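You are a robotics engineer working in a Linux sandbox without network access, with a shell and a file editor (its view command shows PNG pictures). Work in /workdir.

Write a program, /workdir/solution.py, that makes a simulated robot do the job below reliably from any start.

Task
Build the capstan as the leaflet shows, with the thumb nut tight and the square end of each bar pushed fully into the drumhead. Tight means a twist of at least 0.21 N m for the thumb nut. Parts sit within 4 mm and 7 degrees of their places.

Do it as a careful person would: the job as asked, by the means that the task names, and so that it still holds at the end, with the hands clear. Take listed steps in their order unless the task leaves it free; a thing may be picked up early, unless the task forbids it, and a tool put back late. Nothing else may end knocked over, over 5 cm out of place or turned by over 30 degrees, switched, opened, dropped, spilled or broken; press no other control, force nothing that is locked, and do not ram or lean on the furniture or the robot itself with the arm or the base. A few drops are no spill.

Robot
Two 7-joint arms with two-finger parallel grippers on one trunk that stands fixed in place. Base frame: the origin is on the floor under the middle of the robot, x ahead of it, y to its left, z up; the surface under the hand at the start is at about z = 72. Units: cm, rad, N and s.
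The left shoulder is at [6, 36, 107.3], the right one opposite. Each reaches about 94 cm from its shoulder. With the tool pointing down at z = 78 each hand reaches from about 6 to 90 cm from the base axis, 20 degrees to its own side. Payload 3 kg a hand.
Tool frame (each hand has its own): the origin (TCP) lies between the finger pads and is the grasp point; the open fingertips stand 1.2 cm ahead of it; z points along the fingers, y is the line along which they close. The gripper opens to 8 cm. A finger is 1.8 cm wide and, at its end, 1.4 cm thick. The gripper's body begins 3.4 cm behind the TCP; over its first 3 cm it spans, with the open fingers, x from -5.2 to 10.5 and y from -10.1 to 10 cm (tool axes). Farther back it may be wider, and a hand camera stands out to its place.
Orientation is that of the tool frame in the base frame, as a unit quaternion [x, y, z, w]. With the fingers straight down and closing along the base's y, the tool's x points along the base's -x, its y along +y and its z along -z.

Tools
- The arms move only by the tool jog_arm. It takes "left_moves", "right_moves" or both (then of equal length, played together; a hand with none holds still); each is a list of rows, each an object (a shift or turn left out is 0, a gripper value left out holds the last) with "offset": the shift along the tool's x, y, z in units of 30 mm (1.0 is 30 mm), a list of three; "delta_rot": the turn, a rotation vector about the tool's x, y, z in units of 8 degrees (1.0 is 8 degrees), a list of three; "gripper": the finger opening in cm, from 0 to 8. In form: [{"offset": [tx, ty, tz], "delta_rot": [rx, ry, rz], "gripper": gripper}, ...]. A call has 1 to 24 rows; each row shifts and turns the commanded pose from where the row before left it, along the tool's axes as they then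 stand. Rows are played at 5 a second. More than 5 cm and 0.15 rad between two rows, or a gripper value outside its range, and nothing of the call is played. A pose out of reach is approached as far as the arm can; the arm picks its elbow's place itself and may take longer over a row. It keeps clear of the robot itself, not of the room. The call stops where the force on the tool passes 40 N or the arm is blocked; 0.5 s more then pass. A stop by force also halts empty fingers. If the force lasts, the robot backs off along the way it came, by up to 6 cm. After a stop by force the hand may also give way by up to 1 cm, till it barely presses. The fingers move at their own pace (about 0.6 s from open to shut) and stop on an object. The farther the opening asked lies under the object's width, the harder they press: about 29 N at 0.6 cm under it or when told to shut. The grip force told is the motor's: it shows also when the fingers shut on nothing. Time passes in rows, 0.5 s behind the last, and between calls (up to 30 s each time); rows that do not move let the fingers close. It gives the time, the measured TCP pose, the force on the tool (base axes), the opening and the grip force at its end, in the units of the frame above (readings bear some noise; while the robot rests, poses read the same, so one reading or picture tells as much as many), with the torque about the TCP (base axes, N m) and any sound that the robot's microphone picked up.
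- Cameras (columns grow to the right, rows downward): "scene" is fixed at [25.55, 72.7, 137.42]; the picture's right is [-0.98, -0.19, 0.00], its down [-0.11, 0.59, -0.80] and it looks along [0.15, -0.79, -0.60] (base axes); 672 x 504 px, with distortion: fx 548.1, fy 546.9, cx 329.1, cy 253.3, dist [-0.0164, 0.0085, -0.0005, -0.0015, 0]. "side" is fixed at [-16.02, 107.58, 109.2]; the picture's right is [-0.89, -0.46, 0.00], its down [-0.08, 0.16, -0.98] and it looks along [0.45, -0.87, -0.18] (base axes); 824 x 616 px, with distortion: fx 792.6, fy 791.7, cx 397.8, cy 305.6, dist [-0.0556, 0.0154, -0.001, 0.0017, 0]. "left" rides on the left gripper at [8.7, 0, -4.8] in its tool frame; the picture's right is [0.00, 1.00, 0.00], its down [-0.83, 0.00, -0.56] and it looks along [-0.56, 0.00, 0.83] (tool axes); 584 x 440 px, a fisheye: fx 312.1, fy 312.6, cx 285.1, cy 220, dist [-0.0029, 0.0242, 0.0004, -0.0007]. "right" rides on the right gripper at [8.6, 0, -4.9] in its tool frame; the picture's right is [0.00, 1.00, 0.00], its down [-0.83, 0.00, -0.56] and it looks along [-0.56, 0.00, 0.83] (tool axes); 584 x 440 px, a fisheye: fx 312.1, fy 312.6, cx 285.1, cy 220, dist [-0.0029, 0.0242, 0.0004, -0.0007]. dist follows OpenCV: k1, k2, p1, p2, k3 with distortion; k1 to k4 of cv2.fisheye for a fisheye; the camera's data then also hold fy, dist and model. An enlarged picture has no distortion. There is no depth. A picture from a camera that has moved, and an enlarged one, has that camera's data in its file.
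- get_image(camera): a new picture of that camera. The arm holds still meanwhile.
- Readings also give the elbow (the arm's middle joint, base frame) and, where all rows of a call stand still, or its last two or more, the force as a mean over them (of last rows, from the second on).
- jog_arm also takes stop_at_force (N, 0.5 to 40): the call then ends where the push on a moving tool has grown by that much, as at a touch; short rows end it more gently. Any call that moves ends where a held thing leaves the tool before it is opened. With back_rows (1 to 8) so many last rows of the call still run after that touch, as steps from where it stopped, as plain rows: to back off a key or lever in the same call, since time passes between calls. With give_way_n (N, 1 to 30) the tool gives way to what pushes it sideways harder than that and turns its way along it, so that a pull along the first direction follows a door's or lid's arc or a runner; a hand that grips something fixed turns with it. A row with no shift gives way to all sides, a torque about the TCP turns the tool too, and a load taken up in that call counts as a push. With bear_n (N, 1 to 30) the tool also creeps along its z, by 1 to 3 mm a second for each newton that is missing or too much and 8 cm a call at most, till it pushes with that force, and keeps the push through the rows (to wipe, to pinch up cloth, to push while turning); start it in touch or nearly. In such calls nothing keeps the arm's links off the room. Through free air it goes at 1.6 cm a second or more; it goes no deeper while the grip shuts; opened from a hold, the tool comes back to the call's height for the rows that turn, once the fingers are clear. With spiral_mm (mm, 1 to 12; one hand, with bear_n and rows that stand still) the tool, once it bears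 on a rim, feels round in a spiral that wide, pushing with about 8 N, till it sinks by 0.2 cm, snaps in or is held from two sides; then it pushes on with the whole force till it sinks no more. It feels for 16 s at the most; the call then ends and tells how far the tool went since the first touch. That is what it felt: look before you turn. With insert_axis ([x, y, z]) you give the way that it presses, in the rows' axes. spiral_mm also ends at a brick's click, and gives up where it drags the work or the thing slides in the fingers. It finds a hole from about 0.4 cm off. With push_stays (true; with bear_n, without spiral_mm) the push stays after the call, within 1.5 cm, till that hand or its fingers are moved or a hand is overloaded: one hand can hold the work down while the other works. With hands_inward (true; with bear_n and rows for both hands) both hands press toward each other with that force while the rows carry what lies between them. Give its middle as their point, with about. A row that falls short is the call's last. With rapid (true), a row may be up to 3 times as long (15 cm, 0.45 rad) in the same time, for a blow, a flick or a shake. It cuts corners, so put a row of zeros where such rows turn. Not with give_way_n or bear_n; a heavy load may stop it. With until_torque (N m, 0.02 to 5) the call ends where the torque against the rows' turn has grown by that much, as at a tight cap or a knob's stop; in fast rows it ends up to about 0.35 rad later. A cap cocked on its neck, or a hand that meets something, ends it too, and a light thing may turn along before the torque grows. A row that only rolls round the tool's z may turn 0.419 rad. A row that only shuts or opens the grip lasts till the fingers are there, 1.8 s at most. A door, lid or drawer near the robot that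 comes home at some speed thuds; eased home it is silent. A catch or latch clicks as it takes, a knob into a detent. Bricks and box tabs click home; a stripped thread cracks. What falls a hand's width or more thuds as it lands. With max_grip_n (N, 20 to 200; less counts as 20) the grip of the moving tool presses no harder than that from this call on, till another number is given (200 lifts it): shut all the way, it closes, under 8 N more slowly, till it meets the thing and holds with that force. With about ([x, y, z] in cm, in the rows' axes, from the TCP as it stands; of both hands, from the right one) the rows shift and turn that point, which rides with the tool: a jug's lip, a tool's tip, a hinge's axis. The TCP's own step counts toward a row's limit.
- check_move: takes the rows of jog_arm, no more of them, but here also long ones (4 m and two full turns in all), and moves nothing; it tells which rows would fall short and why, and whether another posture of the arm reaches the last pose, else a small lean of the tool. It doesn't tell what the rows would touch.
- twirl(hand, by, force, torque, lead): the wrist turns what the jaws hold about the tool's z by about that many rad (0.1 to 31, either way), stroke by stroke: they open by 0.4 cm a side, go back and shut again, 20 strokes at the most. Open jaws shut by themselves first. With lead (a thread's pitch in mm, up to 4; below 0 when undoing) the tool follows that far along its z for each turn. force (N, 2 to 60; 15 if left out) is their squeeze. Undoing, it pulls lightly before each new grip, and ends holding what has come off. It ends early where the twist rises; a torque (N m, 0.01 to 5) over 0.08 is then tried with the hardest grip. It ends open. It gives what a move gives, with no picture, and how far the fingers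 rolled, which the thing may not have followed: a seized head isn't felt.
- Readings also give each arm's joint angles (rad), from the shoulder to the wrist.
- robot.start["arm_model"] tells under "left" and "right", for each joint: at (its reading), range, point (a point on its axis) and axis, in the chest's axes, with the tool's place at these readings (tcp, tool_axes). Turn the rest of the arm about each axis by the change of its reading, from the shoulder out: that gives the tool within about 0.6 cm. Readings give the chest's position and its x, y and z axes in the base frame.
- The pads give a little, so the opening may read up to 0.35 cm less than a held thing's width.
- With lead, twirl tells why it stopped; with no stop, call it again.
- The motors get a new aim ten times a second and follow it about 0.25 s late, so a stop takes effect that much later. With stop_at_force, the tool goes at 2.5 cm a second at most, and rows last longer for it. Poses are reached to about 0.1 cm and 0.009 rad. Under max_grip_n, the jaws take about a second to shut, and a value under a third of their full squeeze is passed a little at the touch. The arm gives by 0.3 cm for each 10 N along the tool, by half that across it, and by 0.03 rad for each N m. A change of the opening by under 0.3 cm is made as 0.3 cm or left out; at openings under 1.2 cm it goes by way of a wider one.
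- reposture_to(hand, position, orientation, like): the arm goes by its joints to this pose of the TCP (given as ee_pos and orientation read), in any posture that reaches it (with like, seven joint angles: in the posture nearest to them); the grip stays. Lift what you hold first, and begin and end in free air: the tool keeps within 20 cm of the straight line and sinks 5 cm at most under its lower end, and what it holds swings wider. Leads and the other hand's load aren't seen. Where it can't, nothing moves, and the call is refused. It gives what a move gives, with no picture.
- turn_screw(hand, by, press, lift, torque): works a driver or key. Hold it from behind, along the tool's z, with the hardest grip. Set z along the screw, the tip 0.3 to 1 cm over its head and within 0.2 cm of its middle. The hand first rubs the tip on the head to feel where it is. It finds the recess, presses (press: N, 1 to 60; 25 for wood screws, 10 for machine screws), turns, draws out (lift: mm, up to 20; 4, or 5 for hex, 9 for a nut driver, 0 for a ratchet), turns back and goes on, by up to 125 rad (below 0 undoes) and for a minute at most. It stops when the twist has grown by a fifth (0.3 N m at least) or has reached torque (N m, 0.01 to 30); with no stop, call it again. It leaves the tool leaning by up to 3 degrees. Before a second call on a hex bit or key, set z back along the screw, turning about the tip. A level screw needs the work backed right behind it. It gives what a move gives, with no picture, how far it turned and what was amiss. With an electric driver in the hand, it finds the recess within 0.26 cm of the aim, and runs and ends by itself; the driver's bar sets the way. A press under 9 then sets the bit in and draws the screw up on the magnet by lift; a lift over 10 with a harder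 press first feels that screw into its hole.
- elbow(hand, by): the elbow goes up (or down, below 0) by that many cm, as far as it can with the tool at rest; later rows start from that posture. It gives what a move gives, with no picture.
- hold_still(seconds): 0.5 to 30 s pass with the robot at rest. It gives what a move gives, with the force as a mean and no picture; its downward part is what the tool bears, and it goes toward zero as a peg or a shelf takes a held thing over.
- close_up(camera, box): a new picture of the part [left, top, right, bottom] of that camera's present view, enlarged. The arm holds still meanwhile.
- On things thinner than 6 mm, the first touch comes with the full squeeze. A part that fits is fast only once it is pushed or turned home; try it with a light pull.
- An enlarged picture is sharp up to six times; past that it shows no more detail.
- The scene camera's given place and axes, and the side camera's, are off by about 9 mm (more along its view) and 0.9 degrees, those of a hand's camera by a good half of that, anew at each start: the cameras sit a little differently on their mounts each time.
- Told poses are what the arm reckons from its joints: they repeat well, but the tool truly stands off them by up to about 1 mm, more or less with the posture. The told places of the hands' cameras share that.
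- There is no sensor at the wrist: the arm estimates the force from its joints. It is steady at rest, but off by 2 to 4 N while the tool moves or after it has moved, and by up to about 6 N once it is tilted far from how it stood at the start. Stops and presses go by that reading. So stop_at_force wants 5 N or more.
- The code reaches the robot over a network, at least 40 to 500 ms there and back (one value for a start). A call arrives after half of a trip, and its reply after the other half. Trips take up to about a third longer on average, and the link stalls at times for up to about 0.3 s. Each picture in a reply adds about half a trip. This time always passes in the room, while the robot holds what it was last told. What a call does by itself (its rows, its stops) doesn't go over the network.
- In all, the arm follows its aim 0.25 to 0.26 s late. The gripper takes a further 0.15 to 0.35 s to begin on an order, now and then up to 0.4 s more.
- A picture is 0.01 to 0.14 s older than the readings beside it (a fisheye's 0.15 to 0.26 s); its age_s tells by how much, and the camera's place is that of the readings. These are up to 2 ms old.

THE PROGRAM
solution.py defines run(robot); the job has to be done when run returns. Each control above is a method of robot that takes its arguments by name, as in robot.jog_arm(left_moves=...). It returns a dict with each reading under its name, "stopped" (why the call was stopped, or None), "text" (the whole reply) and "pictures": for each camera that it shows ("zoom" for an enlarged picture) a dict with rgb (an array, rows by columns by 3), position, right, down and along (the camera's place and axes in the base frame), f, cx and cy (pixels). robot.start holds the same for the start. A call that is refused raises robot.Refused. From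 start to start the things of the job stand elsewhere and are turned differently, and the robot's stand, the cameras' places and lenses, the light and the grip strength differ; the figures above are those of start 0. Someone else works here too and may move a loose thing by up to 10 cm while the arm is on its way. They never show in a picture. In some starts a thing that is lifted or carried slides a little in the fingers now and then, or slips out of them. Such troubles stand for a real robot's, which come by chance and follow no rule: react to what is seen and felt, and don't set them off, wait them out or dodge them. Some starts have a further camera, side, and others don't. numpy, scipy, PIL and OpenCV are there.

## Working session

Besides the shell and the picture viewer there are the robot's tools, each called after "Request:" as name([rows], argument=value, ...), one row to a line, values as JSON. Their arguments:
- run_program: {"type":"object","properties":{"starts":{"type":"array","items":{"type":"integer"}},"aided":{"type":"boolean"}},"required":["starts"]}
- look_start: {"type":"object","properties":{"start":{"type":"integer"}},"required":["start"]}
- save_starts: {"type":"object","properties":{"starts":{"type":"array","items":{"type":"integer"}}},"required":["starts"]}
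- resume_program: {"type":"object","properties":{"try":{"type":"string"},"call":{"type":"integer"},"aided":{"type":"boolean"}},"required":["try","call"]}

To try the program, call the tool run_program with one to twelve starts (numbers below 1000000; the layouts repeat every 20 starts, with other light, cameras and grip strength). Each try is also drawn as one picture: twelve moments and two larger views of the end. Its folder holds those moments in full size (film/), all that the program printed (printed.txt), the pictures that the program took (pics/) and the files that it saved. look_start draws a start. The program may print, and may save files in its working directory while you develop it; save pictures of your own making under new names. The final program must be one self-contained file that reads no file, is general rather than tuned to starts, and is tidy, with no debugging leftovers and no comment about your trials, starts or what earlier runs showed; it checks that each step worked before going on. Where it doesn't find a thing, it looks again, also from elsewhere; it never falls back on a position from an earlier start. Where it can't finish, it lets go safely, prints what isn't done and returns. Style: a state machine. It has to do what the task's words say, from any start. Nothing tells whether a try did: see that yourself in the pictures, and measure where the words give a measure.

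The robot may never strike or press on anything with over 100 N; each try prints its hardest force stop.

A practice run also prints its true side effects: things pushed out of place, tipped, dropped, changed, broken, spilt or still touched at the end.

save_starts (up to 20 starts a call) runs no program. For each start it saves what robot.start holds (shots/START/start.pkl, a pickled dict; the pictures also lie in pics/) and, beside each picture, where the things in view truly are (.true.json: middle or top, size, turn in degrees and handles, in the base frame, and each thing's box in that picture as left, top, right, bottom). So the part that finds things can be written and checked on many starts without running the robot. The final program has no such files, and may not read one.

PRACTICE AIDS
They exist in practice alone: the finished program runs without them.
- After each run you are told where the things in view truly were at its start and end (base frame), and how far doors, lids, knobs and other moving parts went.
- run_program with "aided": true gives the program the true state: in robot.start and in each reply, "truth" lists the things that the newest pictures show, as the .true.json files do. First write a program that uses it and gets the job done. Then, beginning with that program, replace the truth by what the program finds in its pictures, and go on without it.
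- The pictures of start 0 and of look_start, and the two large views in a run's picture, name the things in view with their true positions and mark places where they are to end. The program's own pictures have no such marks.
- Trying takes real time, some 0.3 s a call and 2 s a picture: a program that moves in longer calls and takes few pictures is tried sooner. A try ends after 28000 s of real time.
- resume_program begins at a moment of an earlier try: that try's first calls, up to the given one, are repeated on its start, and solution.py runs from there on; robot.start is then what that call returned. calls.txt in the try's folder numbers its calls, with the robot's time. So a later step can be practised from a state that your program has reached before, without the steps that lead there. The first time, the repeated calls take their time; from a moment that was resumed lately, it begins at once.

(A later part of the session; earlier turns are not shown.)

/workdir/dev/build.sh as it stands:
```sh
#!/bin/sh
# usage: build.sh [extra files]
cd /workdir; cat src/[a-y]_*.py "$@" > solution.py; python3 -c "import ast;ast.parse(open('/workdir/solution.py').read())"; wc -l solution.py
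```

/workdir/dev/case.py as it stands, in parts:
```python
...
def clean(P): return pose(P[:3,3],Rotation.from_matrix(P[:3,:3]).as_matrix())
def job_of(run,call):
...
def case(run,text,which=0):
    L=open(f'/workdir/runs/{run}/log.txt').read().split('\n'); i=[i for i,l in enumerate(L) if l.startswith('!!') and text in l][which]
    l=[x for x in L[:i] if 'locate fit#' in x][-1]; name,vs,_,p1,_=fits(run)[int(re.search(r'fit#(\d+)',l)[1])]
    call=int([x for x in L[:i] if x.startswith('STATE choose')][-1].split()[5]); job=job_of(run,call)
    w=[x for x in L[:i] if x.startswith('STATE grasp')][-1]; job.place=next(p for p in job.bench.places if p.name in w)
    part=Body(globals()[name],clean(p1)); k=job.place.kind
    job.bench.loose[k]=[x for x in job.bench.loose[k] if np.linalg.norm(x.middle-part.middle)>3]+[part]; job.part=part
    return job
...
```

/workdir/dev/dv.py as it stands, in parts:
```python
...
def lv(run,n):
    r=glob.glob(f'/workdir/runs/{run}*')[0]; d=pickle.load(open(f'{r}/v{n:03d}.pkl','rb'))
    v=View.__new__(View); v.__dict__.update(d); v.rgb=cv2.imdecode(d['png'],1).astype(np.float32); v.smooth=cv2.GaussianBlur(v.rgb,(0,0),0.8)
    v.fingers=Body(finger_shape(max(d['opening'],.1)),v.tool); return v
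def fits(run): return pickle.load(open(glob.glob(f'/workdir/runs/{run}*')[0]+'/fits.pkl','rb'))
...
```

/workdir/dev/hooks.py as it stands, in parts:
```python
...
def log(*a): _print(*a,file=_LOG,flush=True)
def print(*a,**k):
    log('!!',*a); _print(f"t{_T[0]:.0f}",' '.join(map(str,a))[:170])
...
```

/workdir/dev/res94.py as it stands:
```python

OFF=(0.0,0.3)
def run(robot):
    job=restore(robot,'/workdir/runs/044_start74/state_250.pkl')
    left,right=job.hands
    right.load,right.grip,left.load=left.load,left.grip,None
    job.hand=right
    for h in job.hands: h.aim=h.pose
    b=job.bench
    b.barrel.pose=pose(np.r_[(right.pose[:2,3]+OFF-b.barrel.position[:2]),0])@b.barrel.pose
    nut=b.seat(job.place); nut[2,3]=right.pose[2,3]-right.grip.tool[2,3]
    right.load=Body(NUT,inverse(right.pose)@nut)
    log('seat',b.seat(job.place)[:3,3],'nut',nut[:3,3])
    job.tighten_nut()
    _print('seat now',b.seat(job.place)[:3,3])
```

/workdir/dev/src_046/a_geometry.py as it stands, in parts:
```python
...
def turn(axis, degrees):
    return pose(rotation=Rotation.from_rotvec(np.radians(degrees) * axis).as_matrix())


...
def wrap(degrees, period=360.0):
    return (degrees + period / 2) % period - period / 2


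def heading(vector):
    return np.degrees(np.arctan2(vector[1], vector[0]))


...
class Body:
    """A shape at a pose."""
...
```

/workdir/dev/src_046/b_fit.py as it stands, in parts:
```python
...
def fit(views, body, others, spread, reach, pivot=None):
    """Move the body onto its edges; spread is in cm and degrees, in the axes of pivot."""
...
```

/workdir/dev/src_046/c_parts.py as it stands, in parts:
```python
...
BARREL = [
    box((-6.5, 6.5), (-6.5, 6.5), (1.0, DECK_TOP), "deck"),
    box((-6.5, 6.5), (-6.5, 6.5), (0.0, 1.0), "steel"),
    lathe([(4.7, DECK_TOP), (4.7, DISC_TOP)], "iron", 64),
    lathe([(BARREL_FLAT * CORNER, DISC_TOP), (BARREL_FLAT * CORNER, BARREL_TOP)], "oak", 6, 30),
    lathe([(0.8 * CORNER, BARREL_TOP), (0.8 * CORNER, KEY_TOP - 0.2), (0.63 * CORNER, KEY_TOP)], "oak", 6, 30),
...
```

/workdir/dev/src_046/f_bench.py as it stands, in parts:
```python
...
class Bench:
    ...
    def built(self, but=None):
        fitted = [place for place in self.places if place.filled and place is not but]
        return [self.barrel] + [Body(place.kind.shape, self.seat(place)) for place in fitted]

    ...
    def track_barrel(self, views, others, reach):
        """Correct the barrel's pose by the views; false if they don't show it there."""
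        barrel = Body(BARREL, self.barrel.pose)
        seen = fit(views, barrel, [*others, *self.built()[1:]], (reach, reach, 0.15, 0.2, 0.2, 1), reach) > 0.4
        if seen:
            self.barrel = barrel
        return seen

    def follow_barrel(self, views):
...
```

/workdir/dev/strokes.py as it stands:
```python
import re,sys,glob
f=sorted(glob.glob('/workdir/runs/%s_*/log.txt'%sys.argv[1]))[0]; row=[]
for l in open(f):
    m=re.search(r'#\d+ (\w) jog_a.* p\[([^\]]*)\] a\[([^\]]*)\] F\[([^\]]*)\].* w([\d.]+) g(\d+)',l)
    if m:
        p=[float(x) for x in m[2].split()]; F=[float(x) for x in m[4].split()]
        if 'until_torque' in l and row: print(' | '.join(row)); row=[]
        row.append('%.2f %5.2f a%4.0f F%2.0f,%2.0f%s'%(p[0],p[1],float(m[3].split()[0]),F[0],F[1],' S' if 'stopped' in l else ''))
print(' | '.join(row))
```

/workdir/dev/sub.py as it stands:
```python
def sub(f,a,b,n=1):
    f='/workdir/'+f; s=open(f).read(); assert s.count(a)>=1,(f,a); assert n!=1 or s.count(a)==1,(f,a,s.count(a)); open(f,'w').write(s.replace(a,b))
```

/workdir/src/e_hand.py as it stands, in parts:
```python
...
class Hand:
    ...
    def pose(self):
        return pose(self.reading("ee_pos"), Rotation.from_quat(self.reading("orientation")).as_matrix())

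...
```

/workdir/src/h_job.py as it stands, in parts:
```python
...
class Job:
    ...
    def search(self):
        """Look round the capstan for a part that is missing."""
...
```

```bash
cd /workdir; python3 dev/strokes.py 058; sed -i 's/^OFF=.*/OFF=(0.3,-0.3)/' dev/res94.py; dev/build.sh dev/hooks.py dev/res94.py
```

```text
63.95  0.06 a -75 F 0,-9 | 63.95 -0.02 a -75 F-0,-1 | 63.97  0.14 a  75 F 0,-2 | 63.98  0.22 a  75 F-2,-1
63.99 -0.09 a -76 F-1,-7 | 63.98 -0.08 a -76 F 1,-1 | 64.01 -0.00 a  75 F 0,-2 | 63.94  0.04 a  74 F-2,-2
63.93  0.10 a -76 F 2, 3 | 63.93  0.09 a -76 F 2,-1 | 64.06 -0.03 a  75 F 1,-1 | 63.93  0.02 a  75 F-2, 0
63.97  0.13 a -76 F-1, 2 | 63.98  0.12 a -76 F-1,-2 | 64.02 -0.02 a  74 F 1, 0 | 63.95  0.02 a  74 F-1, 0
63.96  0.10 a -76 F-0, 3 | 63.96  0.10 a -76 F-1,-1 | 64.10 -0.04 a  74 F-1,-0 | 63.97  0.04 a  74 F-3, 1
63.96  0.09 a -76 F 3, 3 | 63.96  0.09 a -76 F 0,-0 | 63.88 -0.04 a  74 F 0, 1 | 63.95 -0.05 a  74 F 2, 1
63.91  0.14 a -76 F 3, 3 | 63.86  0.06 a -76 F-0, 1 | 63.82  0.12 a  74 F 0,-1 | 63.99  0.09 a  74 F 4,-0
63.95 -0.04 a -76 F 3,-4 | 63.95 -0.04 a -76 F 1,-1 | 63.88  0.11 a  74 F 0,-1 | 63.98  0.05 a  74 F 4,-2
63.92 -0.05 a -76 F 4,-4 | 63.92 -0.05 a -76 F 0,-2 | 63.86  0.08 a  74 F-0,-2 | 63.92  0.03 a  74 F 2,-2
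63.91 -0.02 a -76 F-1,-3 | 63.90  0.12 a -76 F-1,-0 | 63.86  0.13 a  73 F 2,-2 | 63.94  0.10 a  73 F 4,-2
63.91 -0.06 a -77 F 2,-3 | 63.91 -0.06 a -77 F-1, 1 | 63.85  0.12 a  74 F 1, 0 | 63.93  0.08 a  73 F 3,-0
63.91 -0.07 a -77 F 2,-3 | 63.90 -0.08 a -77 F-1,-0 | 63.87  0.11 a  74 F 2,-3 | 63.92  0.08 a  73 F 4,-3
63.89 -0.09 a -77 F 2,-3 | 63.88  0.09 a -77 F 1,-0 | 63.88  0.09 a  73 F 1,-2 | 63.90  0.09 a  73 F 2,-2
63.88 -0.07 a -77 F 1,-5 | 63.86  0.14 a -77 F 0,-2 | 63.88  0.15 a  73 F 1,-0 | 63.93  0.15 a  74 F 3,-1
63.85  0.03 a -26 F 0,-0 S | 63.95 -0.03 a -26 F 1,-1 | 63.97 -0.08 a  64 F-1,-0 | 63.85 -0.01 a  64 F-3,-0
63.85 -0.00 a  64 F 0, 1 S | 63.85 -0.00 a  64 F 1, 0 | 63.85 -0.00 a  64 F 1, 0 | 63.85 -0.00 a  64 F 1, 0
63.85 -0.00 a  64 F 2, 1 S | 63.85 -0.00 a  64 F 1, 0 | 63.85 -0.00 a  64 F 1, 0 | 63.85 -0.00 a  64 F 1, 0
63.86  0.01 a  64 F 0,-1 S | 63.86  0.01 a  64 F 1,-0 | 63.86  0.01 a  64 F 1,-0 | 63.86  0.01 a  64 F 0,-1
63.86  0.01 a  64 F 1,-0 S | 63.86  0.01 a  64 F 1,-1 | 63.86  0.01 a  64 F 1,-1 | 63.86  0.01 a  64 F 1,-0
63.89  0.03 a  34 F 2, 1 | 63.88  0.03 a  34 F 2, 1 | 63.88 -0.01 a  64 F 1,-1 | 63.85 -0.00 a  64 F 1,-1 | 63.85 -0.00 a  64 F 1,-1 | 63.85  0.01 a  64 F 0,-2
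2282 solution.py
```

Request:
resume_program(try="046_start94", call=394)

```text
start 94: the program ran to its end; ended at 992 s after 98 calls; force stops 0; side effects: none; picture: runs/059_start94/film.png
truly, at the start (base frame, cm): capstan whelp middle [70.5, 18.5, 75.8], turned -90.0 degrees; capstan whelp middle [70.5, 24.0, 75.8], turned -90.0 degrees; capstan whelp middle [64.5, 18.5, 75.8], turned -90.0 degrees; capstan whelp middle [64.5, 24.0, 75.8], turned -90.0 degrees; capstan whelp middle [58.5, 18.5, 75.8], turned -90.0 degrees; capstan whelp middle [58.5, 24.0, 75.8], turned -90.0 degrees; drumhead middle [48.8, 4.7, 74.5], turned 67.0 degrees; capstan bar middle [71.5, -24.0, 74.1], turned -90.0 degrees; capstan bar middle [67.3, -24.0, 74.1], turned -90.0 degrees; capstan bar middle [63.1, -24.0, 74.1], turned -90.0 degrees; capstan bar middle [58.9, -24.0, 74.1], turned -90.0 degrees; capstan bar middle [54.7, -24.0, 74.1], turned -90.0 degrees; capstan bar middle [50.5, -24.0, 74.1], turned -90.0 degrees; thumb nut middle [55.6, 14.5, 73.8], turned -89.0 degrees; capstan barrel middle [64.0, 0.0, 78.7], turned -90.0 degrees; capstan board middle [61.0, 0.0, 72.9], turned -90.0 degrees
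truly, at the end (base frame, cm): capstan whelp middle [62.4, 1.3, 77.4], turned 143.0 degrees; capstan whelp middle [67.5, 0.7, 77.4], turned 23.0 degrees; capstan whelp middle [64.4, -3.3, 77.4], turned -96.0 degrees; capstan whelp middle [62.1, -1.6, 77.4], turned -157.0 degrees; capstan whelp middle [67.1, -2.1, 77.4], turned -37.0 degrees; capstan whelp middle [65.1, 2.5, 77.4], turned 83.0 degrees; drumhead middle [64.8, -0.4, 82.1], turned 83.0 degrees; capstan bar middle [71.5, -24.0, 74.1], turned -90.0 degrees; capstan bar middle [67.3, -24.0, 74.1], turned -90.0 degrees; capstan bar middle [63.1, -24.0, 74.1], turned -90.0 degrees; capstan bar middle [58.9, -24.0, 74.1], turned -90.0 degrees; capstan bar middle [54.7, -24.0, 74.1], turned -90.0 degrees; capstan bar middle [50.5, -24.0, 74.1], turned -90.0 degrees; thumb nut middle [64.8, -0.4, 84.7], turned -166.0 degrees; capstan barrel middle [64.8, -0.4, 78.7], turned -97.0 degrees; capstan board middle [61.0, 0.0, 72.9], turned -90.0 degrees
seat now [64.73 -0.41 83.82]
```

```bash
cd /workdir; python3 dev/strokes.py 059; grep -n "seat" runs/059_start94/log.txt | head
```

```text
64.33 -0.03 a -75 F-11,-4 | 64.11 -0.03 a -75 F 0,-1 | 64.78 -0.03 a  76 F-3,-0 | 64.63  0.10 a  76 F-6, 1
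64.86 -0.33 a -75 F 6,-0 | 64.87 -0.33 a -75 F 2,-1 | 64.44 -0.15 a  75 F 1,-0 | 64.73 -0.30 a  75 F 8,-1
64.73 -0.34 a -75 F 6,-1 | 64.75 -0.34 a -75 F 0, 0 | 64.48 -0.16 a  75 F 0, 0 | 64.70 -0.31 a  75 F 5,-0
64.66 -0.34 a -75 F 2,-4 | 64.67 -0.34 a -75 F 1,-0 | 64.59 -0.15 a  75 F-1,-2 | 64.71 -0.23 a  75 F 1,-2
64.68 -0.50 a -75 F 4,-7 | 64.68 -0.50 a -75 F 2, 0 | 64.52 -0.17 a  75 F 0,-0 | 64.67 -0.21 a  75 F 2,-1
64.69 -0.51 a -76 F-1,-5 | 64.69 -0.51 a -76 F 1,-1 | 64.79 -0.28 a  74 F 1,-0 | 64.67 -0.23 a  74 F-1,-0
64.70 -0.45 a -76 F-5,-2 | 64.70 -0.45 a -76 F-0, 0 | 64.74 -0.44 a  74 F 0, 2 | 64.64 -0.41 a  74 F-2, 2
64.66 -0.32 a -76 F-2,-1 | 64.66 -0.32 a -76 F 1,-2 | 64.73 -0.40 a  74 F 0,-1 | 64.66 -0.41 a  74 F-2,-0
64.71 -0.32 a -76 F-3, 0 | 64.71 -0.32 a -76 F 1,-1 | 64.77 -0.42 a  74 F 0,-0 | 64.69 -0.37 a  74 F-2, 1
64.71 -0.34 a -77 F-3, 1 | 64.71 -0.35 a -76 F 1,-0 | 64.77 -0.45 a  74 F-0,-1 | 64.72 -0.42 a  74 F-2, 0
64.71 -0.35 a -76 F-3, 2 | 64.71 -0.35 a -76 F 1, 1 | 64.81 -0.46 a  74 F 0,-0 | 64.70 -0.42 a  74 F-1, 0
64.74 -0.32 a -76 F-1, 3 | 64.75 -0.33 a -77 F-0,-1 | 64.72 -0.42 a  73 F 1, 0 | 64.70 -0.41 a  73 F 0, 0
64.73 -0.36 a -77 F-2, 2 | 64.75 -0.48 a -77 F-0, 1 | 64.77 -0.41 a  73 F-0,-1 | 64.75 -0.40 a  73 F-1,-1
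64.75 -0.38 a -77 F-1,-0 | 64.80 -0.44 a -77 F 1,-2 | 64.75 -0.44 a  73 F 2,-1 | 64.76 -0.43 a  73 F 2,-1
64.77 -0.43 a -77 F 0,-1 | 64.77 -0.43 a -77 F 1,-0 | 64.81 -0.47 a  73 F 0, 1 | 64.76 -0.42 a  73 F 0, 0
64.74 -0.44 a  55 F 0, 3 S | 64.74 -0.44 a  55 F 0, 2 | 64.77 -0.38 a  85 F-0,-1 | 64.77 -0.37 a  85 F-1,-1
64.77 -0.36 a  85 F 0,-1 S | 64.77 -0.36 a  85 F-0,-1 | 64.77 -0.36 a  85 F-0,-1 | 64.75 -0.35 a  85 F-1,-1
64.75 -0.37 a  80 F 1,-1 S | 64.75 -0.37 a  80 F-0,-1 | 64.75 -0.37 a  80 F-0,-2 | 64.75 -0.37 a  80 F-1,-2
64.78 -0.39 a  -3 F 1,-1 S | 64.78 -0.39 a  -4 F 1,-1 | 64.71 -0.43 a  86 F 1,-1 | 64.73 -0.44 a  86 F 2,-2
64.73 -0.42 a  86 F 2,-2 S | 64.74 -0.43 a  86 F 2,-2 | 64.74 -0.43 a  86 F 2,-2 | 64.73 -0.43 a  86 F 1,-2
64.73 -0.42 a  86 F 2,-1 S | 64.74 -0.43 a  86 F 2,-1 | 64.74 -0.42 a  86 F 2,-1 | 64.73 -0.42 a  86 F 2,-2
64.73 -0.42 a  85 F 2,-2 S | 64.74 -0.42 a  85 F 2,-2 | 64.74 -0.42 a  85 F 2,-2 | 64.73 -0.42 a  86 F 2,-2
64.73 -0.42 a  85 F 1,-1 S | 64.74 -0.42 a  85 F 1,-1 | 64.74 -0.42 a  85 F 1,-1 | 64.73 -0.42 a  86 F 1,-1
64.73 -0.41 a  56 F 2,-1 | 64.73 -0.41 a  55 F 1,-1 | 64.73 -0.41 a  86 F-1,-0 | 64.73 -0.40 a  86 F-0,-0 | 64.73 -0.40 a  85 F-0,-0 | 64.73 -0.41 a  85 F 0,-1
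1:seat [64.37 -0.2  83.82] nut [64.37 -0.2  84.64]
```

```bash
cd /workdir; cat > /tmp/p2.py <<'EOF'
exec(open('/workdir/dev/sub.py').read())
sub('src/f_bench.py','''        """Correct the barrel's pose by the views; false if they don't show it there."""
        barrel = Body(BARREL, self.barrel.pose)
        seen = fit(views, barrel, [*others, *self.built()[1:]], (reach, reach, 0.15, 0.2, 0.2, 1), reach) > 0.4
        if seen:
            self.barrel = barrel
        return seen
''','''        """Correct the barrel's pose by the views, even if it has turned a little; false if they don't show it there."""
        def attempt(yaw):
            barrel = Body(BARREL, self.barrel.pose @ turn(Z, yaw))
            fitted = [Body(place.kind.shape, barrel.pose @ place.where) for place in self.places if place.filled]
            return fit(views, barrel, [*others, *fitted], (reach, reach, 0.15, 0.2, 0.2, 1), reach), barrel

        share, barrel = attempt(0)
        if share < 0.55:
            share, barrel = max((share + 0.0, barrel), *map(attempt, (-5, 5, -10, 10)), key=lambda result: result[0])
        if share > 0.4:
            self.barrel = barrel
        return share > 0.4
''')
EOF
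grep -h "fit#.* BARREL" runs/044_*/log.txt | awk '{for(i=1;i<=NF;i++) if($i=="share") print $(i+1)}' | sort -n | awk '{a[int($1*20)]++} END{for(k=0;k<=20;k++) if(a[k]) print k/20, a[k]}'; grep -B3 -A3 "STATE inspect" runs/044_start74/log.txt | head -5; awk '/STATE inspect/{f=1} f&&/BARREL/{print; f=0}' runs/044_start7[0-6]/log.txt; awk '/STATE check/{f=1} f&&/BARREL/{print; f=0}' runs/044_start74/log.txt
```

```text
0 2
0.45 1
0.5 1
0.55 14
0.6 4
0.65 14
0.7 157
0.75 198
0.8 71
0.85 59
0.9 13
  look v064 left zoom
  fit#58 BARREL [64] share 0.73 at [63.97 -0.06 72.89] d [-0.01  0.01 -0.03] [-0.1 -0.  -0. ]
  refit#59 WHELP [64] share 0.58 at [65.57 -0.98 74.52] d [0.02 0.02 0.03] [ 0.   0.1 -0. ]
STATE inspect t 326.0 call 192 real 415 cpu 29 whelp 5 left 
    t327.7 #193 l jog_a 2  p[67.14 -1.81 89.24] a[149.7   0.3  -7.2] F[-2.  0.  0.] M[ 0.03 -0.15  0.1 ] w4.44 g0 j[32 46 -1 74 1 67 -179] 
  fit#56 BARREL [62, 63] share 0.86 at [53.97  0.04 72.89] d [0.01 0.03 0.01] [ 0.  -0.1 -0.1]
  fit#76 BARREL [76, 77] share 0.85 at [53.99  0.01 72.9 ] d [-0.03 -0.07  0.02] [-0.1  0.   0. ]
  fit#147 BARREL [128, 129] share 0.77 at [53.84 -0.01 72.96] d [0.02 0.03 0.08] [ 0. -0. -0.]
  fit#62 BARREL [65, 66] share 0.77 at [49.04 -4.94 72.9 ] d [ 0.07 -0.1   0.08] [-0.  -0.1 -0.2]
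  fit#133 BARREL [117, 118] share 0.75 at [48.97 -4.9  72.86] d [-0.    0.03 -0.03] [-0.  -0.  -0.1]
  fit#60 BARREL [65, 66] share 0.88 at [58.98  0.04 72.93] d [ 0.06 -0.01  0.06] [0.  0.1 0.2]
  fit#131 BARREL [117, 118] share 0.80 at [58.93 -0.09 72.86] d [-0.05 -0.03 -0.01] [-0.  0.  0.]
  fit#60 BARREL [65, 66] share 0.82 at [63.98 -0.07 72.91] d [-0.01 -0.01  0.02] [0.1 0.  0.1]
  fit#131 BARREL [117, 118] share 0.74 at [63.92 -0.06 72.91] d [-0.04 -0.03 -0.02] [-0.  -0.   0.1]
  fit#56 BARREL [62, 63] share 0.89 at [64.01 -5.05 72.9 ] d [ 0.03  0.01 -0.  ] [ 0.1  0.  -0. ]
  fit#80 BARREL [80, 81] share 0.89 at [64.02 -5.07 72.9 ] d [-0.03  0.02  0.02] [ 0.1 -0.  -0. ]
  fit#140 BARREL [125, 126] share 0.85 at [63.95 -5.02 72.87] d [-0.02  0.   -0.02] [-0.   0.  -0.1]
  fit#164 BARREL [139, 140] share 0.83 at [63.95 -5.03 72.89] d [-0.05 -0.02 -0.02] [ 0.  -0.   0.1]
  fit#22 BARREL [32, 33] share 0.73 at [54.1   5.01 72.87] d [-0.   -0.   -0.04] [ 0.1 -0.   0. ]
  fit#74 BARREL [75, 76] share 0.79 at [54.08  5.   72.93] d [ 0.   -0.04  0.01] [-0.1 -0.1 -0.1]
  fit#86 BARREL [82, 83] share 0.79 at [54.09  5.04 72.91] d [ 0.04 -0.01 -0.01] [-0.  -0.   0.1]
  fit#152 BARREL [134, 135] share 0.81 at [54.    4.99 72.88] d [-0.05  0.01 -0.04] [-0.   0.  -0.2]
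  fit#13 BARREL [24] share 0.77 at [63.92 -0.01 72.93] d [0.05 0.02 0.04] [ 0.  -0.1  0. ]
  fit#22 BARREL [32] share 0.72 at [63.94 -0.01 72.93] d [ 0.01 -0.01  0.04] [ 0. -0.  0.]
  fit#31 BARREL [40] share 0.77 at [63.96  0.   72.92] d [ 0.01  0.01 -0.01] [-0.  -0.1 -0. ]
  fit#40 BARREL [48] share 0.75 at [63.97 -0.01 72.89] d [0.04 0.01 0.02] [ 0.   0.  -0.1]
  fit#49 BARREL [56] share 0.74 at [63.96 -0.06 72.9 ] d [-0.03  0.01 -0.05] [-0.1 -0.1  0.1]
  fit#58 BARREL [64] share 0.73 at [63.97 -0.06 72.89] d [-0.01  0.01 -0.03] [-0.1 -0.  -0. ]
  fit#73 BARREL [73] share 0.76 at [63.97 -0.07 72.91] d [ 0.03  0.01 -0.04] [-0.   0.  -0.1]
  fit#81 BARREL [80] share 0.57 at [63.94  0.02 72.9 ] d [ 0.06  0.01 -0.03] [-0. -0. -0.]
  fit#89 BARREL [86] share 0.77 at [63.96  0.03 72.92] d [ 0.07 -0.    0.05] [-0. -0.  0.]
  fit#97 BARREL [92] share 0.75 at [63.95  0.   72.93] d [0.01 0.05 0.05] [0. 0. 0.]
  fit#105 BARREL [98] share 0.75 at [63.95 -0.03 72.88] d [ 0.02 -0.   -0.02] [-0. -0.  0.]
  fit#113 BARREL [104] share 0.75 at [63.89 -0.09 72.93] d [-0.09  0.09  0.03] [ 0.  -0.   0.1]
  fit#121 BARREL [110] share 0.73 at [63.88 -0.04 72.88] d [-0.05  0.02 -0.02] [0.  0.  0.1]
  fit#129 BARREL [116] share 0.73 at [63.89 -0.02 72.93] d [ 0.04 -0.01 -0.02] [-0.  0.  0.]
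```

```bash
cd /workdir; cat > dev/t59.py <<'EOF'
exec(open('/workdir/dev/case.py').read())
import sys
def cases(run):
    L=open(f'/workdir/runs/{run}/log.txt').read().split('\n'); out=[]
    for i,l in enumerate(L):
        if l.startswith('STATE inspect') or l.startswith('STATE check'):
            call=int(l.split()[5]); f=next(x for x in L[i:] if 'fit#' in x and 'BARREL' in x)
            out.append((l.split()[1],call,int(re.search(r'fit#(\d+)',f)[1]),l.split()[10:12]))
    return out
for run in sys.argv[1:]:
    F=fits(run)
    for st,call,k,name in cases(run):
        if st=='check' and name[0] not in('thumb','drumhead') and call%3: continue
        job=job_of(run,call); b=job.bench
        if st=='check': job.place.filled=True
        views=[lv(run,n) for n in F[k][1]]; true=F[k][3]; others=[views[0].fingers] if st=='check' else []
        row=[]
        for d in (0,-2,-3.5,-5,-7,-9,-12):
            b.barrel=Body(BARREL,clean(true)@turn(Z,d))
            br=Body(BARREL,b.barrel.pose)
            s=fit(views,br,[*others,*b.built()[1:]],(.5,.5,.15,.2,.2,1),.5)
            row.append('%.2f/%5.1f'%(s,wrap(heading(br.pose[:3,0])-heading(true[:3,0]))))
        print(run,st,name[0],' '.join(row),flush=True)
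EOF
python3 dev/t59.py 044_start74 044_start71
```

```text
044_start74 check whelp 0.72/  0.0 0.72/ -0.0 0.71/ -0.0 0.35/ -4.5 0.30/ -6.7 0.30/ -8.8 0.28/-11.9
044_start74 inspect whelp 0.82/  0.0 0.82/ -0.0 0.81/ -0.0 0.81/ -0.0 0.37/ -6.3 0.34/ -8.5 0.32/-11.8
044_start74 check drumhead 0.76/  0.0 0.76/ -0.0 0.38/ -3.4 0.37/ -5.0 0.39/ -7.0 0.36/ -9.0 0.39/-11.9
044_start74 check thumb 0.58/ -0.0 0.58/ -0.0 0.34/ -3.4 0.33/ -4.7 0.32/ -6.9 0.30/ -9.0 0.28/-12.1
044_start74 check bar 0.74/  0.0 0.72/ -0.0 0.70/ -0.0 0.29/ -4.7 0.24/ -6.9 0.23/ -9.0 0.22/-12.0
044_start74 inspect bar 0.74/  0.0 0.73/ -0.1 0.71/ -0.1 0.37/ -3.6 0.26/ -6.7 0.26/ -8.9 0.27/-11.8
044_start71 check whelp 0.71/ -0.0 0.70/ -0.0 0.70/ -0.0 0.33/ -4.4 0.29/ -6.9 0.29/ -8.8 0.28/-11.6
044_start71 inspect whelp 0.77/  0.0 0.77/ -0.0 0.76/ -0.0 0.76/ -0.0 0.33/ -6.3 0.32/ -8.5 0.30/-11.3
044_start71 check drumhead 0.73/ -0.0 0.73/ -0.0 0.39/ -3.4 0.35/ -4.9 0.32/ -7.0 0.31/ -9.0 0.31/-12.0
044_start71 check thumb 0.62/ -0.0 0.62/ -0.0 0.33/ -3.4 0.31/ -5.0 0.31/ -7.1 0.28/ -9.0 0.30/-11.9
044_start71 check bar 0.73/  0.0 0.71/ -0.0 0.69/ -0.1 0.31/ -4.7 0.24/ -6.8 0.25/ -8.9 0.24/-12.0
044_start71 check bar 0.73/ -0.0 0.71/ -0.0 0.70/ -0.1 0.25/ -4.8 0.26/ -6.9 0.25/ -9.0 0.25/-12.0
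044_start71 check bar 0.75/  0.0 0.73/ -0.0 0.70/ -0.1 0.28/ -4.8 0.28/ -6.6 0.29/ -8.8 0.28/-11.8
044_start71 inspect bar 0.74/  0.0 0.74/ -0.1 0.71/ -0.1 0.38/ -3.7 0.30/ -6.5 0.27/ -8.7 0.25/-11.9
```

```bash
cd /workdir; cat > /tmp/p2.py <<'EOF'
exec(open('/workdir/dev/sub.py').read())
sub('src/f_bench.py','''        """Correct the barrel's pose by the views; false if they don't show it there."""
        barrel = Body(BARREL, self.barrel.pose)
        seen = fit(views, barrel, [*others, *self.built()[1:]], (reach, reach, 0.15, 0.2, 0.2, 1), reach) > 0.4
        if seen:
            self.barrel = barrel
        return seen
''','''        """Correct the barrel's pose by the views, also if it has turned a little; false if they don't show it there."""
        found = []
        for yaw in (0, -4, 4, -8, 8, -12, 12):
            barrel = Body(BARREL, self.barrel.pose @ turn(Z, yaw))
            fitted = [Body(place.kind.shape, barrel.pose @ place.where) for place in self.places if place.filled]
            found.append((fit(views, barrel, [*others, *fitted], (reach, reach, 0.15, 0.2, 0.2, 1), reach), barrel))
            if found[-1][0] > 0.53:
                break
        share, barrel = max(found, key=lambda item: item[0])
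        if share > 0.43:
            self.barrel = barrel
        return share > 0.43
''')
EOF
python3 /tmp/p2.py
python3 - <<'EOF'
s=open('/workdir/dev/t59.py').read()
s=s.replace('''            br=Body(BARREL,b.barrel.pose)
            s=fit(views,br,[*others,*b.built()[1:]],(.5,.5,.15,.2,.2,1),.5)
            row.append('%.2f/%5.1f'%(s,wrap(heading(br.pose[:3,0])-heading(true[:3,0]))))''','''            t0=time.process_time(); s=b.track_barrel(views,others,.5); br=b.barrel
            row.append('%d/%5.1f(%.1fs)'%(s,wrap(heading(br.pose[:3,0])-heading(true[:3,0])),time.process_time()-t0))''').replace('(0,-2,-3.5,-5,-7,-9,-12)','(0,-3.5,-6,-10,-14,-20)')
open('/workdir/dev/t60.py','w').write(s)
EOF
python3 dev/t60.py 044_start74 044_start71; grep -h "fit#.* BARREL" runs/04[0-4]_*/log.txt runs/03*/log.txt | awk '{for(i=1;i<=NF;i++) if($i=="share") print $(i+1)}' | sort -n | awk '{a[int($1*50)]++} END{for(k=0;k<=30;k++) if(a[k]) print k/50, a[k]}'
```

```text
044_start74 check whelp 1/  0.0(0.1s) 1/ -0.0(0.1s) 1/ -0.0(0.4s) 1/ -0.0(0.7s) 1/ -0.0(1.0s) 0/-20.0(1.0s)
044_start74 inspect whelp 1/  0.0(0.3s) 1/ -0.0(0.3s) 1/ -0.0(0.3s) 1/ -0.0(0.9s) 1/ -0.0(1.4s) 0/-20.0(1.9s)
044_start74 check drumhead 1/  0.0(0.1s) 1/  0.0(0.3s) 1/ -0.0(0.3s) 1/ -0.0(0.6s) 1/ -0.0(0.8s) 0/-20.0(0.8s)
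044_start74 check thumb 1/ -0.0(0.1s) 1/  0.0(0.5s) 1/ -0.0(0.5s) 1/ -0.0(0.7s) 1/ -0.0(1.0s) 0/-20.0(1.0s)
044_start74 check bar 1/  0.0(0.1s) 1/ -0.0(0.1s) 1/ -0.0(0.4s) 1/ -0.0(0.7s) 1/ -0.0(0.9s) 0/-20.0(0.9s)
044_start74 inspect bar 1/  0.0(0.2s) 1/ -0.1(0.2s) 1/ -0.1(0.5s) 1/ -0.1(0.9s) 1/ -0.1(1.2s) 0/-20.0(1.2s)
044_start71 check whelp 1/ -0.0(0.1s) 1/ -0.0(0.1s) 1/ -0.0(0.4s) 1/ -0.0(0.6s) 1/ -0.0(1.0s) 0/-20.0(0.9s)
044_start71 inspect whelp 1/  0.0(0.3s) 1/ -0.0(0.3s) 1/ -0.0(0.3s) 1/ -0.0(0.8s) 1/ -0.0(1.4s) 0/-20.0(2.0s)
044_start71 check drumhead 1/ -0.0(0.1s) 1/  0.0(0.3s) 1/ -0.0(0.4s) 1/ -0.0(0.6s) 1/ -0.0(0.8s) 0/-20.0(0.8s)
044_start71 check thumb 1/ -0.0(0.1s) 1/  0.0(0.4s) 1/ -0.0(0.4s) 1/ -0.0(0.7s) 1/ -0.0(1.0s) 0/-20.0(1.0s)
044_start71 check bar 1/  0.0(0.1s) 1/ -0.1(0.1s) 1/ -0.0(0.4s) 1/ -0.0(0.6s) 1/ -0.0(0.9s) 0/-20.0(0.9s)
044_start71 check bar 1/ -0.0(0.1s) 1/ -0.1(0.1s) 1/ -0.0(0.4s) 1/ -0.0(0.7s) 1/ -0.0(0.9s) 0/-20.0(1.0s)
044_start71 check bar 1/  0.0(0.2s) 1/ -0.1(0.1s) 1/ -0.0(0.4s) 1/ -0.0(0.7s) 1/ -0.0(1.0s) 0/-20.0(1.0s)
044_start71 inspect bar 1/  0.0(0.2s) 1/ -0.1(0.2s) 1/ -0.1(0.5s) 1/ -0.1(0.8s) 1/ -0.1(1.1s) 0/-20.0(1.2s)
0 62
0.12 1
0.3 1
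0.32 1
0.44 1
0.46 5
0.48 6
0.5 7
0.52 8
0.54 7
0.56 34
0.58 19
0.6 16
```

```bash
cd /workdir; dev/build.sh; cat src/a_geometry.py src/c_parts.py
```

```text
2142 solution.py
"""Build the model capstan: six whelps, the drumhead, the thumb nut and six bars.

The hand cameras find each part by its colour and measure it by fitting its edges. Every part
is then taken, measured again in the fingers, fitted by feel and checked in a picture.
"""

from copy import copy
from enum import Enum, auto
from functools import cached_property, lru_cache
from itertools import product

import cv2
import numpy as np
from scipy import ndimage
from scipy.optimize import least_squares, linear_sum_assignment
from scipy.signal import find_peaks
from scipy.spatial import ConvexHull, cKDTree
from scipy.spatial.transform import Rotation

# ----------------------------------------------------------------------------
# Poses (4 x 4 matrices, cm) and cameras
# ----------------------------------------------------------------------------

X, Y, Z = np.eye(3)


def pose(position=(0, 0, 0), rotation=None):
    matrix = np.eye(4)
    matrix[:3, 3] = position
    if rotation is not None:
        matrix[:3, :3] = rotation
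    return matrix


def shift(x=0.0, y=0.0, z=0.0):
    return pose((x, y, z))


def turn(axis, degrees):
    return pose(rotation=Rotation.from_rotvec(np.radians(degrees) * axis).as_matrix())


def twist(step):
    """The pose given by a shift (cm) and a rotation vector (rad)."""
    return pose(step[:3], Rotation.from_rotvec(step[3:]).as_matrix())


def untwist(matrix):
    return np.r_[matrix[:3, 3], Rotation.from_matrix(matrix[:3, :3]).as_rotvec()]


def inverse(matrix):
    return np.linalg.inv(matrix)


def carry(matrix, points):
    return np.asarray(points, float) @ matrix[:3, :3].T + matrix[:3, 3]


def unit(vectors):
    vectors = np.asarray(vectors, float)
    return vectors / np.maximum(np.linalg.norm(vectors, axis=-1, keepdims=True), 1e-12)


def wrap(degrees, period=360.0):
    return (degrees + period / 2) % period - period / 2


def heading(vector):
    return np.degrees(np.arctan2(vector[1], vector[0]))


def angle_between(a, b):
    return np.degrees(np.arccos(np.clip(unit(a) @ unit(b), -1, 1)))


def turn_between(a, b):
    return np.degrees(np.linalg.norm(untwist(inverse(a) @ b)[3:]))


def frame(position, z_axis, x_hint):
    """A pose with the given z axis and its x axis as near to x_hint as may be."""
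    z_axis = unit(z_axis)
    y_axis = unit(np.cross(z_axis, x_hint))
    return pose(position, np.column_stack([np.cross(y_axis, z_axis), y_axis, z_axis]))


class View:
    """A picture with its lens and the place of its camera."""

    def __init__(self, picture):
        self.rgb = np.asarray(picture["rgb"], np.float32)
        self.height, self.width = self.rgb.shape[:2]
        axes = np.column_stack([picture["right"], picture["down"], picture["along"]])
        self.pose = pose(picture["position"], Rotation.from_matrix(axes).as_matrix())
        self.focal = np.array([picture["f"], picture.get("fy", picture["f"])], float)
        self.centre = np.array([picture["cx"], picture["cy"]], float)
        self.fisheye = picture.get("model") == "fisheye"
        self.dist = np.array(picture.get("dist", np.zeros(5)), float)
        self.smooth = cv2.GaussianBlur(self.rgb, (0, 0), 0.8)

    @property
    def eye(self):
        return self.pose[:3, 3]

    def lens(self, q):
        """Pixels of points given in the camera's own frame."""
        k = self.dist
        if self.fisheye:
            r = np.maximum(np.hypot(q[..., 0], q[..., 1]), 1e-9)
            a = np.arctan2(r, q[..., 2])
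            bent = a * (1 + k[0] * a**2 + k[1] * a**4 + k[2] * a**6 + k[3] * a**8)
            return q[..., :2] * (bent / r)[..., None] * self.focal + self.centre
        flat = q[..., :2] / np.maximum(q[..., 2:], 1e-3)
        if k.any():
            x, y = flat[..., 0], flat[..., 1]
            r2 = np.minimum(x * x + y * y, 2.0)
            gain = 1 + k[0] * r2 + k[1] * r2**2 + k[4] * r2**3
            flat = np.stack([x * gain + 2 * k[2] * x * y + k[3] * (r2 + 2 * x * x),
                             y * gain + 2 * k[3] * x * y + k[2] * (r2 + 2 * y * y)], -1)
        return flat * self.focal + self.centre

    def project(self, points):
        return self.lens(carry(inverse(self.pose), points))

    def rays(self, pixels):
        """Unit directions in the base frame through the given pixels."""
        pixels = np.asarray(pixels, float)
        flat = (pixels - self.centre) / self.focal
        for _ in range(8 if self.dist.any() else 1):
            if self.fisheye:
                a = np.linalg.norm(flat, axis=-1, keepdims=True)
                q = np.concatenate([flat * np.sinc(a / np.pi), np.cos(a)], -1)
            else:
                q = np.concatenate([flat, np.ones_like(flat[..., :1])], -1)
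            flat = flat + (pixels - self.lens(q)) / self.focal
        return unit(q) @ self.pose[:3, :3].T

    def on_level(self, pixels, z):
        """Where the rays through the pixels meet the level plane at height z."""
        rays = self.rays(pixels)
        return self.eye + rays * ((z - self.eye[2]) / np.minimum(rays[..., 2:], -1e-3))

    def shows(self, pixels, margin=2):
        return ((pixels[..., 0] >= margin) & (pixels[..., 0] < self.width - margin)
                & (pixels[..., 1] >= margin) & (pixels[..., 1] < self.height - margin))

    def colours(self, pixels):
        flat = pixels.reshape(-1, 2).T[::-1]
        planes = [ndimage.map_coordinates(self.smooth[..., c], flat, order=1, mode="nearest")
                  for c in range(3)]
        return np.stack(planes, -1).reshape(pixels.shape[:-1] + (3,))


# ----------------------------------------------------------------------------
# Shapes: unions of convex solids
# ----------------------------------------------------------------------------

class Solid:
    """A convex solid of one material."""

    def __init__(self, points, material):
        self.points = np.asarray(points, float)
        self.material = material
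        hull = ConvexHull(self.points)
        self.planes, face = np.unique(np.round(hull.equations, 5) + 0.0, axis=0, return_inverse=True)
        face = face.ravel()
        edges = [(*np.delete(corners, k), face[i], face[j])
                 for i, (corners, neighbours) in enumerate(zip(hull.simplices, hull.neighbors))
                 for k, j in enumerate(neighbours) if j > i and face[i] != face[j]]
        self.edges = np.array(edges)
        self.middle = self.points.mean(0)
        self.radius = np.linalg.norm(self.points - self.middle, axis=1).max()

    @cached_property
    def wire(self):
        """Points along the edges, about half a centimetre apart."""
        ends = self.points[self.edges[:, :2]]
        points = np.concatenate([np.linspace(a, b, int(2 * np.linalg.norm(b - a)) + 2) for a, b in ends])
        return points[np.unique(np.round(points / 0.3), axis=0, return_index=True)[1]]

    def distance(self, points):
        """Roughly how far the nearest of the points is outside the solid; below 0 inside."""
        return np.min(np.max(points @ self.planes[:, :3].T + self.planes[:, 3], axis=1))

    def hit(self, eye, rays):
        """Distance along each ray to the solid (inf where it misses) and the face that it meets."""
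        distance, face = np.full(len(rays), np.inf), np.zeros(len(rays), int)
        offset = self.middle - eye
        near = offset @ offset - (rays @ offset) ** 2 < self.radius**2
        if near.any():
            slope = rays[near] @ self.planes[:, :3].T
            gap = self.planes[:, :3] @ eye + self.planes[:, 3]
            reach = -gap / np.where(np.abs(slope) < 1e-9, 1e-9, slope)
            entries = np.where(slope <= -1e-9, reach, -np.inf)
            enter, leave = entries.max(1), np.where(slope > -1e-9, reach, np.inf).min(1)
            distance[near], face[near] = np.where((enter < leave) & (enter > 0), enter, np.inf), entries.argmax(1)
        return distance, face

    def outline(self, eye, up, spacing):
        """Points, spacing (rad) apart, and tangents of the outline seen from eye and of the top's creases."""
        front = (self.planes[:, :3] @ eye + self.planes[:, 3] > 0)[self.edges[:, 2:]]
        rise = (self.planes[:, :3] @ up)[self.edges[:, 2:]]
        rim = self.edges[(front.sum(1) == 1) | (front.all(1) & (np.ptp(rise, axis=1) > 0.42))]
        start = self.points[rim[:, 0]]
        span = self.points[rim[:, 1]] - start
        seen = np.linalg.norm(unit(start + span - eye) - unit(start - eye), axis=1)
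        ends = np.cumsum(seen)
        marks = np.arange(spacing / 2, ends[-1], spacing) if len(rim) else np.zeros(0)
        which = np.searchsorted(ends, marks)
        share = 1 - (ends[which] - marks) / seen[which]
        near, far = (np.linalg.norm(end[which] - eye, axis=1) for end in (start, start + span))
        share = share * near / (share * near + (1 - share) * far)
        return start[which] + span[which] * share[:, None], unit(span[which])


def box(xs, ys, zs, material):
    return Solid([(x, y, z) for x in xs for y in ys for z in zs], material)


def lathe(profile, material, sides=48, phase=0.0, place=np.eye(4)):
    """A convex solid round the z axis from (radius, height) pairs."""
    angles = np.radians(phase + np.arange(sides) * 360 / sides)
    points = [(r * np.cos(a), r * np.sin(a), z) for r, z in profile for a in angles]
    return Solid(carry(place, points), material)


def slab(profile, thickness, material):
    """A convex plate in the x-z plane from its (x, z) corners."""
    return Solid([(x, y, z) for x, z in profile for y in (-thickness / 2, thickness / 2)], material)


class Body:
    """A shape at a pose."""

    def __init__(self, shape, place):
        self.shape, self.pose = shape, place

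    @property
    def position(self):
        return self.pose[:3, 3]

    @property
    def points(self):
        return carry(self.pose, np.concatenate([solid.points for solid in self.shape]))

    @property
    def middle(self):
        points = np.concatenate([solid.points for solid in self.shape])
        return carry(self.pose, (points.min(0) + points.max(0)) / 2)


def cast(bodies, eye, rays):
    """For the first surface on each ray: distance, material, index of its body and how far it faces up."""
    distance, rise = np.full(len(rays), np.inf), np.ones(len(rays))
    material, owner = np.full(len(rays), "mat", object), np.full(len(rays), -1)
    for index, body in enumerate(bodies):
        own_eye, own_rays = carry(inverse(body.pose), eye), rays @ body.pose[:3, :3]
        for solid in body.shape:
            reach, face = solid.hit(own_eye, own_rays)
            nearer = reach < distance
            distance[nearer], material[nearer], owner[nearer] = reach[nearer], solid.material, index
            rise[nearer] = solid.planes[face[nearer], :3] @ body.pose[2, :3]
    return distance, material, owner, rise


def clearance(body, others, enough=1.0):
    """The least gap between the body and the others, if it is under enough."""
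    least = enough
    for other in others:
        there = inverse(other.pose) @ body.pose
        for own in body.shape:
            middle = carry(there, own.middle)
            for solid in other.shape:
                if solid.distance(middle[None]) < own.radius + least:
                    least = min(least, solid.distance(carry(there, own.wire)),
                                own.distance(carry(inverse(there), solid.wire)))
    return least


# ----------------------------------------------------------------------------
# The parts of the kit (cm)
# ----------------------------------------------------------------------------

CORNER = 1 / np.cos(np.pi / 6)
DECK_TOP, DISC_TOP, BARREL_TOP, KEY_TOP, STUD_TOP = 1.6, 2.8, 7.6, 9.0, 11.7
BARREL_FLAT = 1.8

# The origin is under the middle of the base; a slot lies along x.
BARREL = [
    box((-6.5, 6.5), (-6.5, 6.5), (1.0, DECK_TOP), "deck"),
    box((-6.5, 6.5), (-6.5, 6.5), (0.0, 1.0), "steel"),
    lathe([(4.7, DECK_TOP), (4.7, DISC_TOP)], "iron", 64),
    lathe([(BARREL_FLAT * CORNER, DISC_TOP), (BARREL_FLAT * CORNER, BARREL_TOP)], "oak", 6, 30),
    lathe([(0.8 * CORNER, BARREL_TOP), (0.8 * CORNER, KEY_TOP - 0.2), (0.63 * CORNER, KEY_TOP)], "oak", 6, 30),
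    lathe([(0.4, KEY_TOP), (0.4, STUD_TOP - 0.1), (0.3, STUD_TOP)], "brass", 24),
]

# The origin is at the foot of the straight back; x points away from the barrel.
WHELP_HEIGHT = 5.8
WHELP = [
    slab([(0.12, 0), (2.03, 0), (2.15, 0.12), (2.15, 1.3), (1.62, 2.7), (0, 2.7), (0, 0.12)], 0.8, "red"),
    slab([(0, 2.7), (1.62, 2.7), (1.32, 4.4), (0, 4.4)], 0.8, "red"),
    slab([(0, 4.4), (1.32, 4.4), (1.67, 4.6), (1.67, WHELP_HEIGHT), (0, WHELP_HEIGHT)], 0.8, "red"),
]
HOLDER = [box((-0.5, 2.65), (-0.9, 0.9), (0.0, 1.0), "holder")]
WHELP_IN_HOLDER = [slab([(0, 1.0), (2.15, 1.0), (2.15, 1.3), (1.62, 2.7), (0, 2.7)], 0.8, "red"), *WHELP[1:], *HOLDER]

# The origin is under the middle; a bar hole lies along x.
DRUM_RADIUS, DRUM_TOP, HUB_TOP, HOLE_LEVEL, HOLE_MOUTH = 4.4, 2.2, 3.3, 1.25, 1.04
DRUMHEAD = [lathe([(DRUM_RADIUS, low), (DRUM_RADIUS, high)], material, 64) for low, high, material in
            ((0.0, 0.2, "drum"), (0.2, 0.5, "iron"), (0.5, 1.8, "drum"), (1.8, 2.1, "iron"), (2.1, DRUM_TOP, "drum"))]
DRUMHEAD.append(lathe([(2.1, DRUM_TOP), (2.1, HUB_TOP)], "iron"))

# The origin is under the middle; a corner lies along x. The top is a closed dome, and the bore shows from below.
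NUT_HEIGHT = 1.8
NUT = [lathe([(1.41, 0.38), (1.41, 1.28), (1.21, 1.58)], "brass", 12), lathe([(1.0, 0.0), (1.0, 0.38)], "brass", 24),
       lathe([(1.1, 1.58), (0.1, NUT_HEIGHT)], "brass", 12), lathe([(0.42, -0.005), (0.42, 0.005)], "bore", 24)]

# The origin is the middle of the square end; x runs to the handle.
BAR_LENGTH = 10.4
BAR = [
    Solid([(x, a * s, b * s) for x, s in ((0, 0.27), (0.15, 0.4), (4.2, 0.4)) for a in (-1, 1) for b in (-1, 1)], "ash"),
    lathe([(0.39, 4.2), (0.34, BAR_LENGTH - 0.22), (0.22, BAR_LENGTH)], "ash", 20, place=turn(Y, 90)),
]
RAILS = [box((x - 0.35, x + 0.35), (-2.1, 2.1), (-1.2, -0.4), "holder") for x in (2.0, 8.4)]

# The gripper behind its fingers, with the camera on its stick, in the tool frame.
PALM = [box((-2.0, 2.0), (-10.1, 10.1), (-12.0, -3.4), "vague"), box((-5.3, 7.0), (-3.5, 3.5), (-16.0, -4.5), "vague"),
        lathe([(6.0, -27.0), (6.0, -12.0)], "vague", 8)]
WRIST = [box((-7.5, 7.5), (-7.5, 7.5), (-7.5, 7.5), "vague")]
CAMERA = box((-2.0, 2.0), (-2.0, 2.0), (-3.0, 0.6), "vague")


@lru_cache(None)
def finger_shape(opening):
    """Both fingers in the tool frame; faces that aren't modelled closely are vague."""
    shape = []
    for side in (-1, 1):
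        for top, inner, outer, material in ((-0.53, 0.35, 0.96, "pad"), (-0.53, 0.02, 0.35, "vague"),
                                            (-0.6, 0.96, 1.43, "hand")):
            corners = [(0.88, top), (-0.9, top), (0.88, 0.92), (-0.9, 0.92), (0.58, 1.22), (-0.6, 1.22)]
            shape.append(Solid([(x, side * (opening / 2 + y), z) for x, z in corners for y in (inner, outer)], material))
        arm = [(0.9, 0.85, -0.6), (0.9, 1.5, -0.6), (1.1, 1.6, -3.4), (1.1, 3.2, -2.4), (1.1, 3.2, -3.4)]
        shape.append(Solid([(a * x, side * (opening / 2 + y), z) for x, y, z in arm for a in (-1, 1)], "vague"))
    return shape
```

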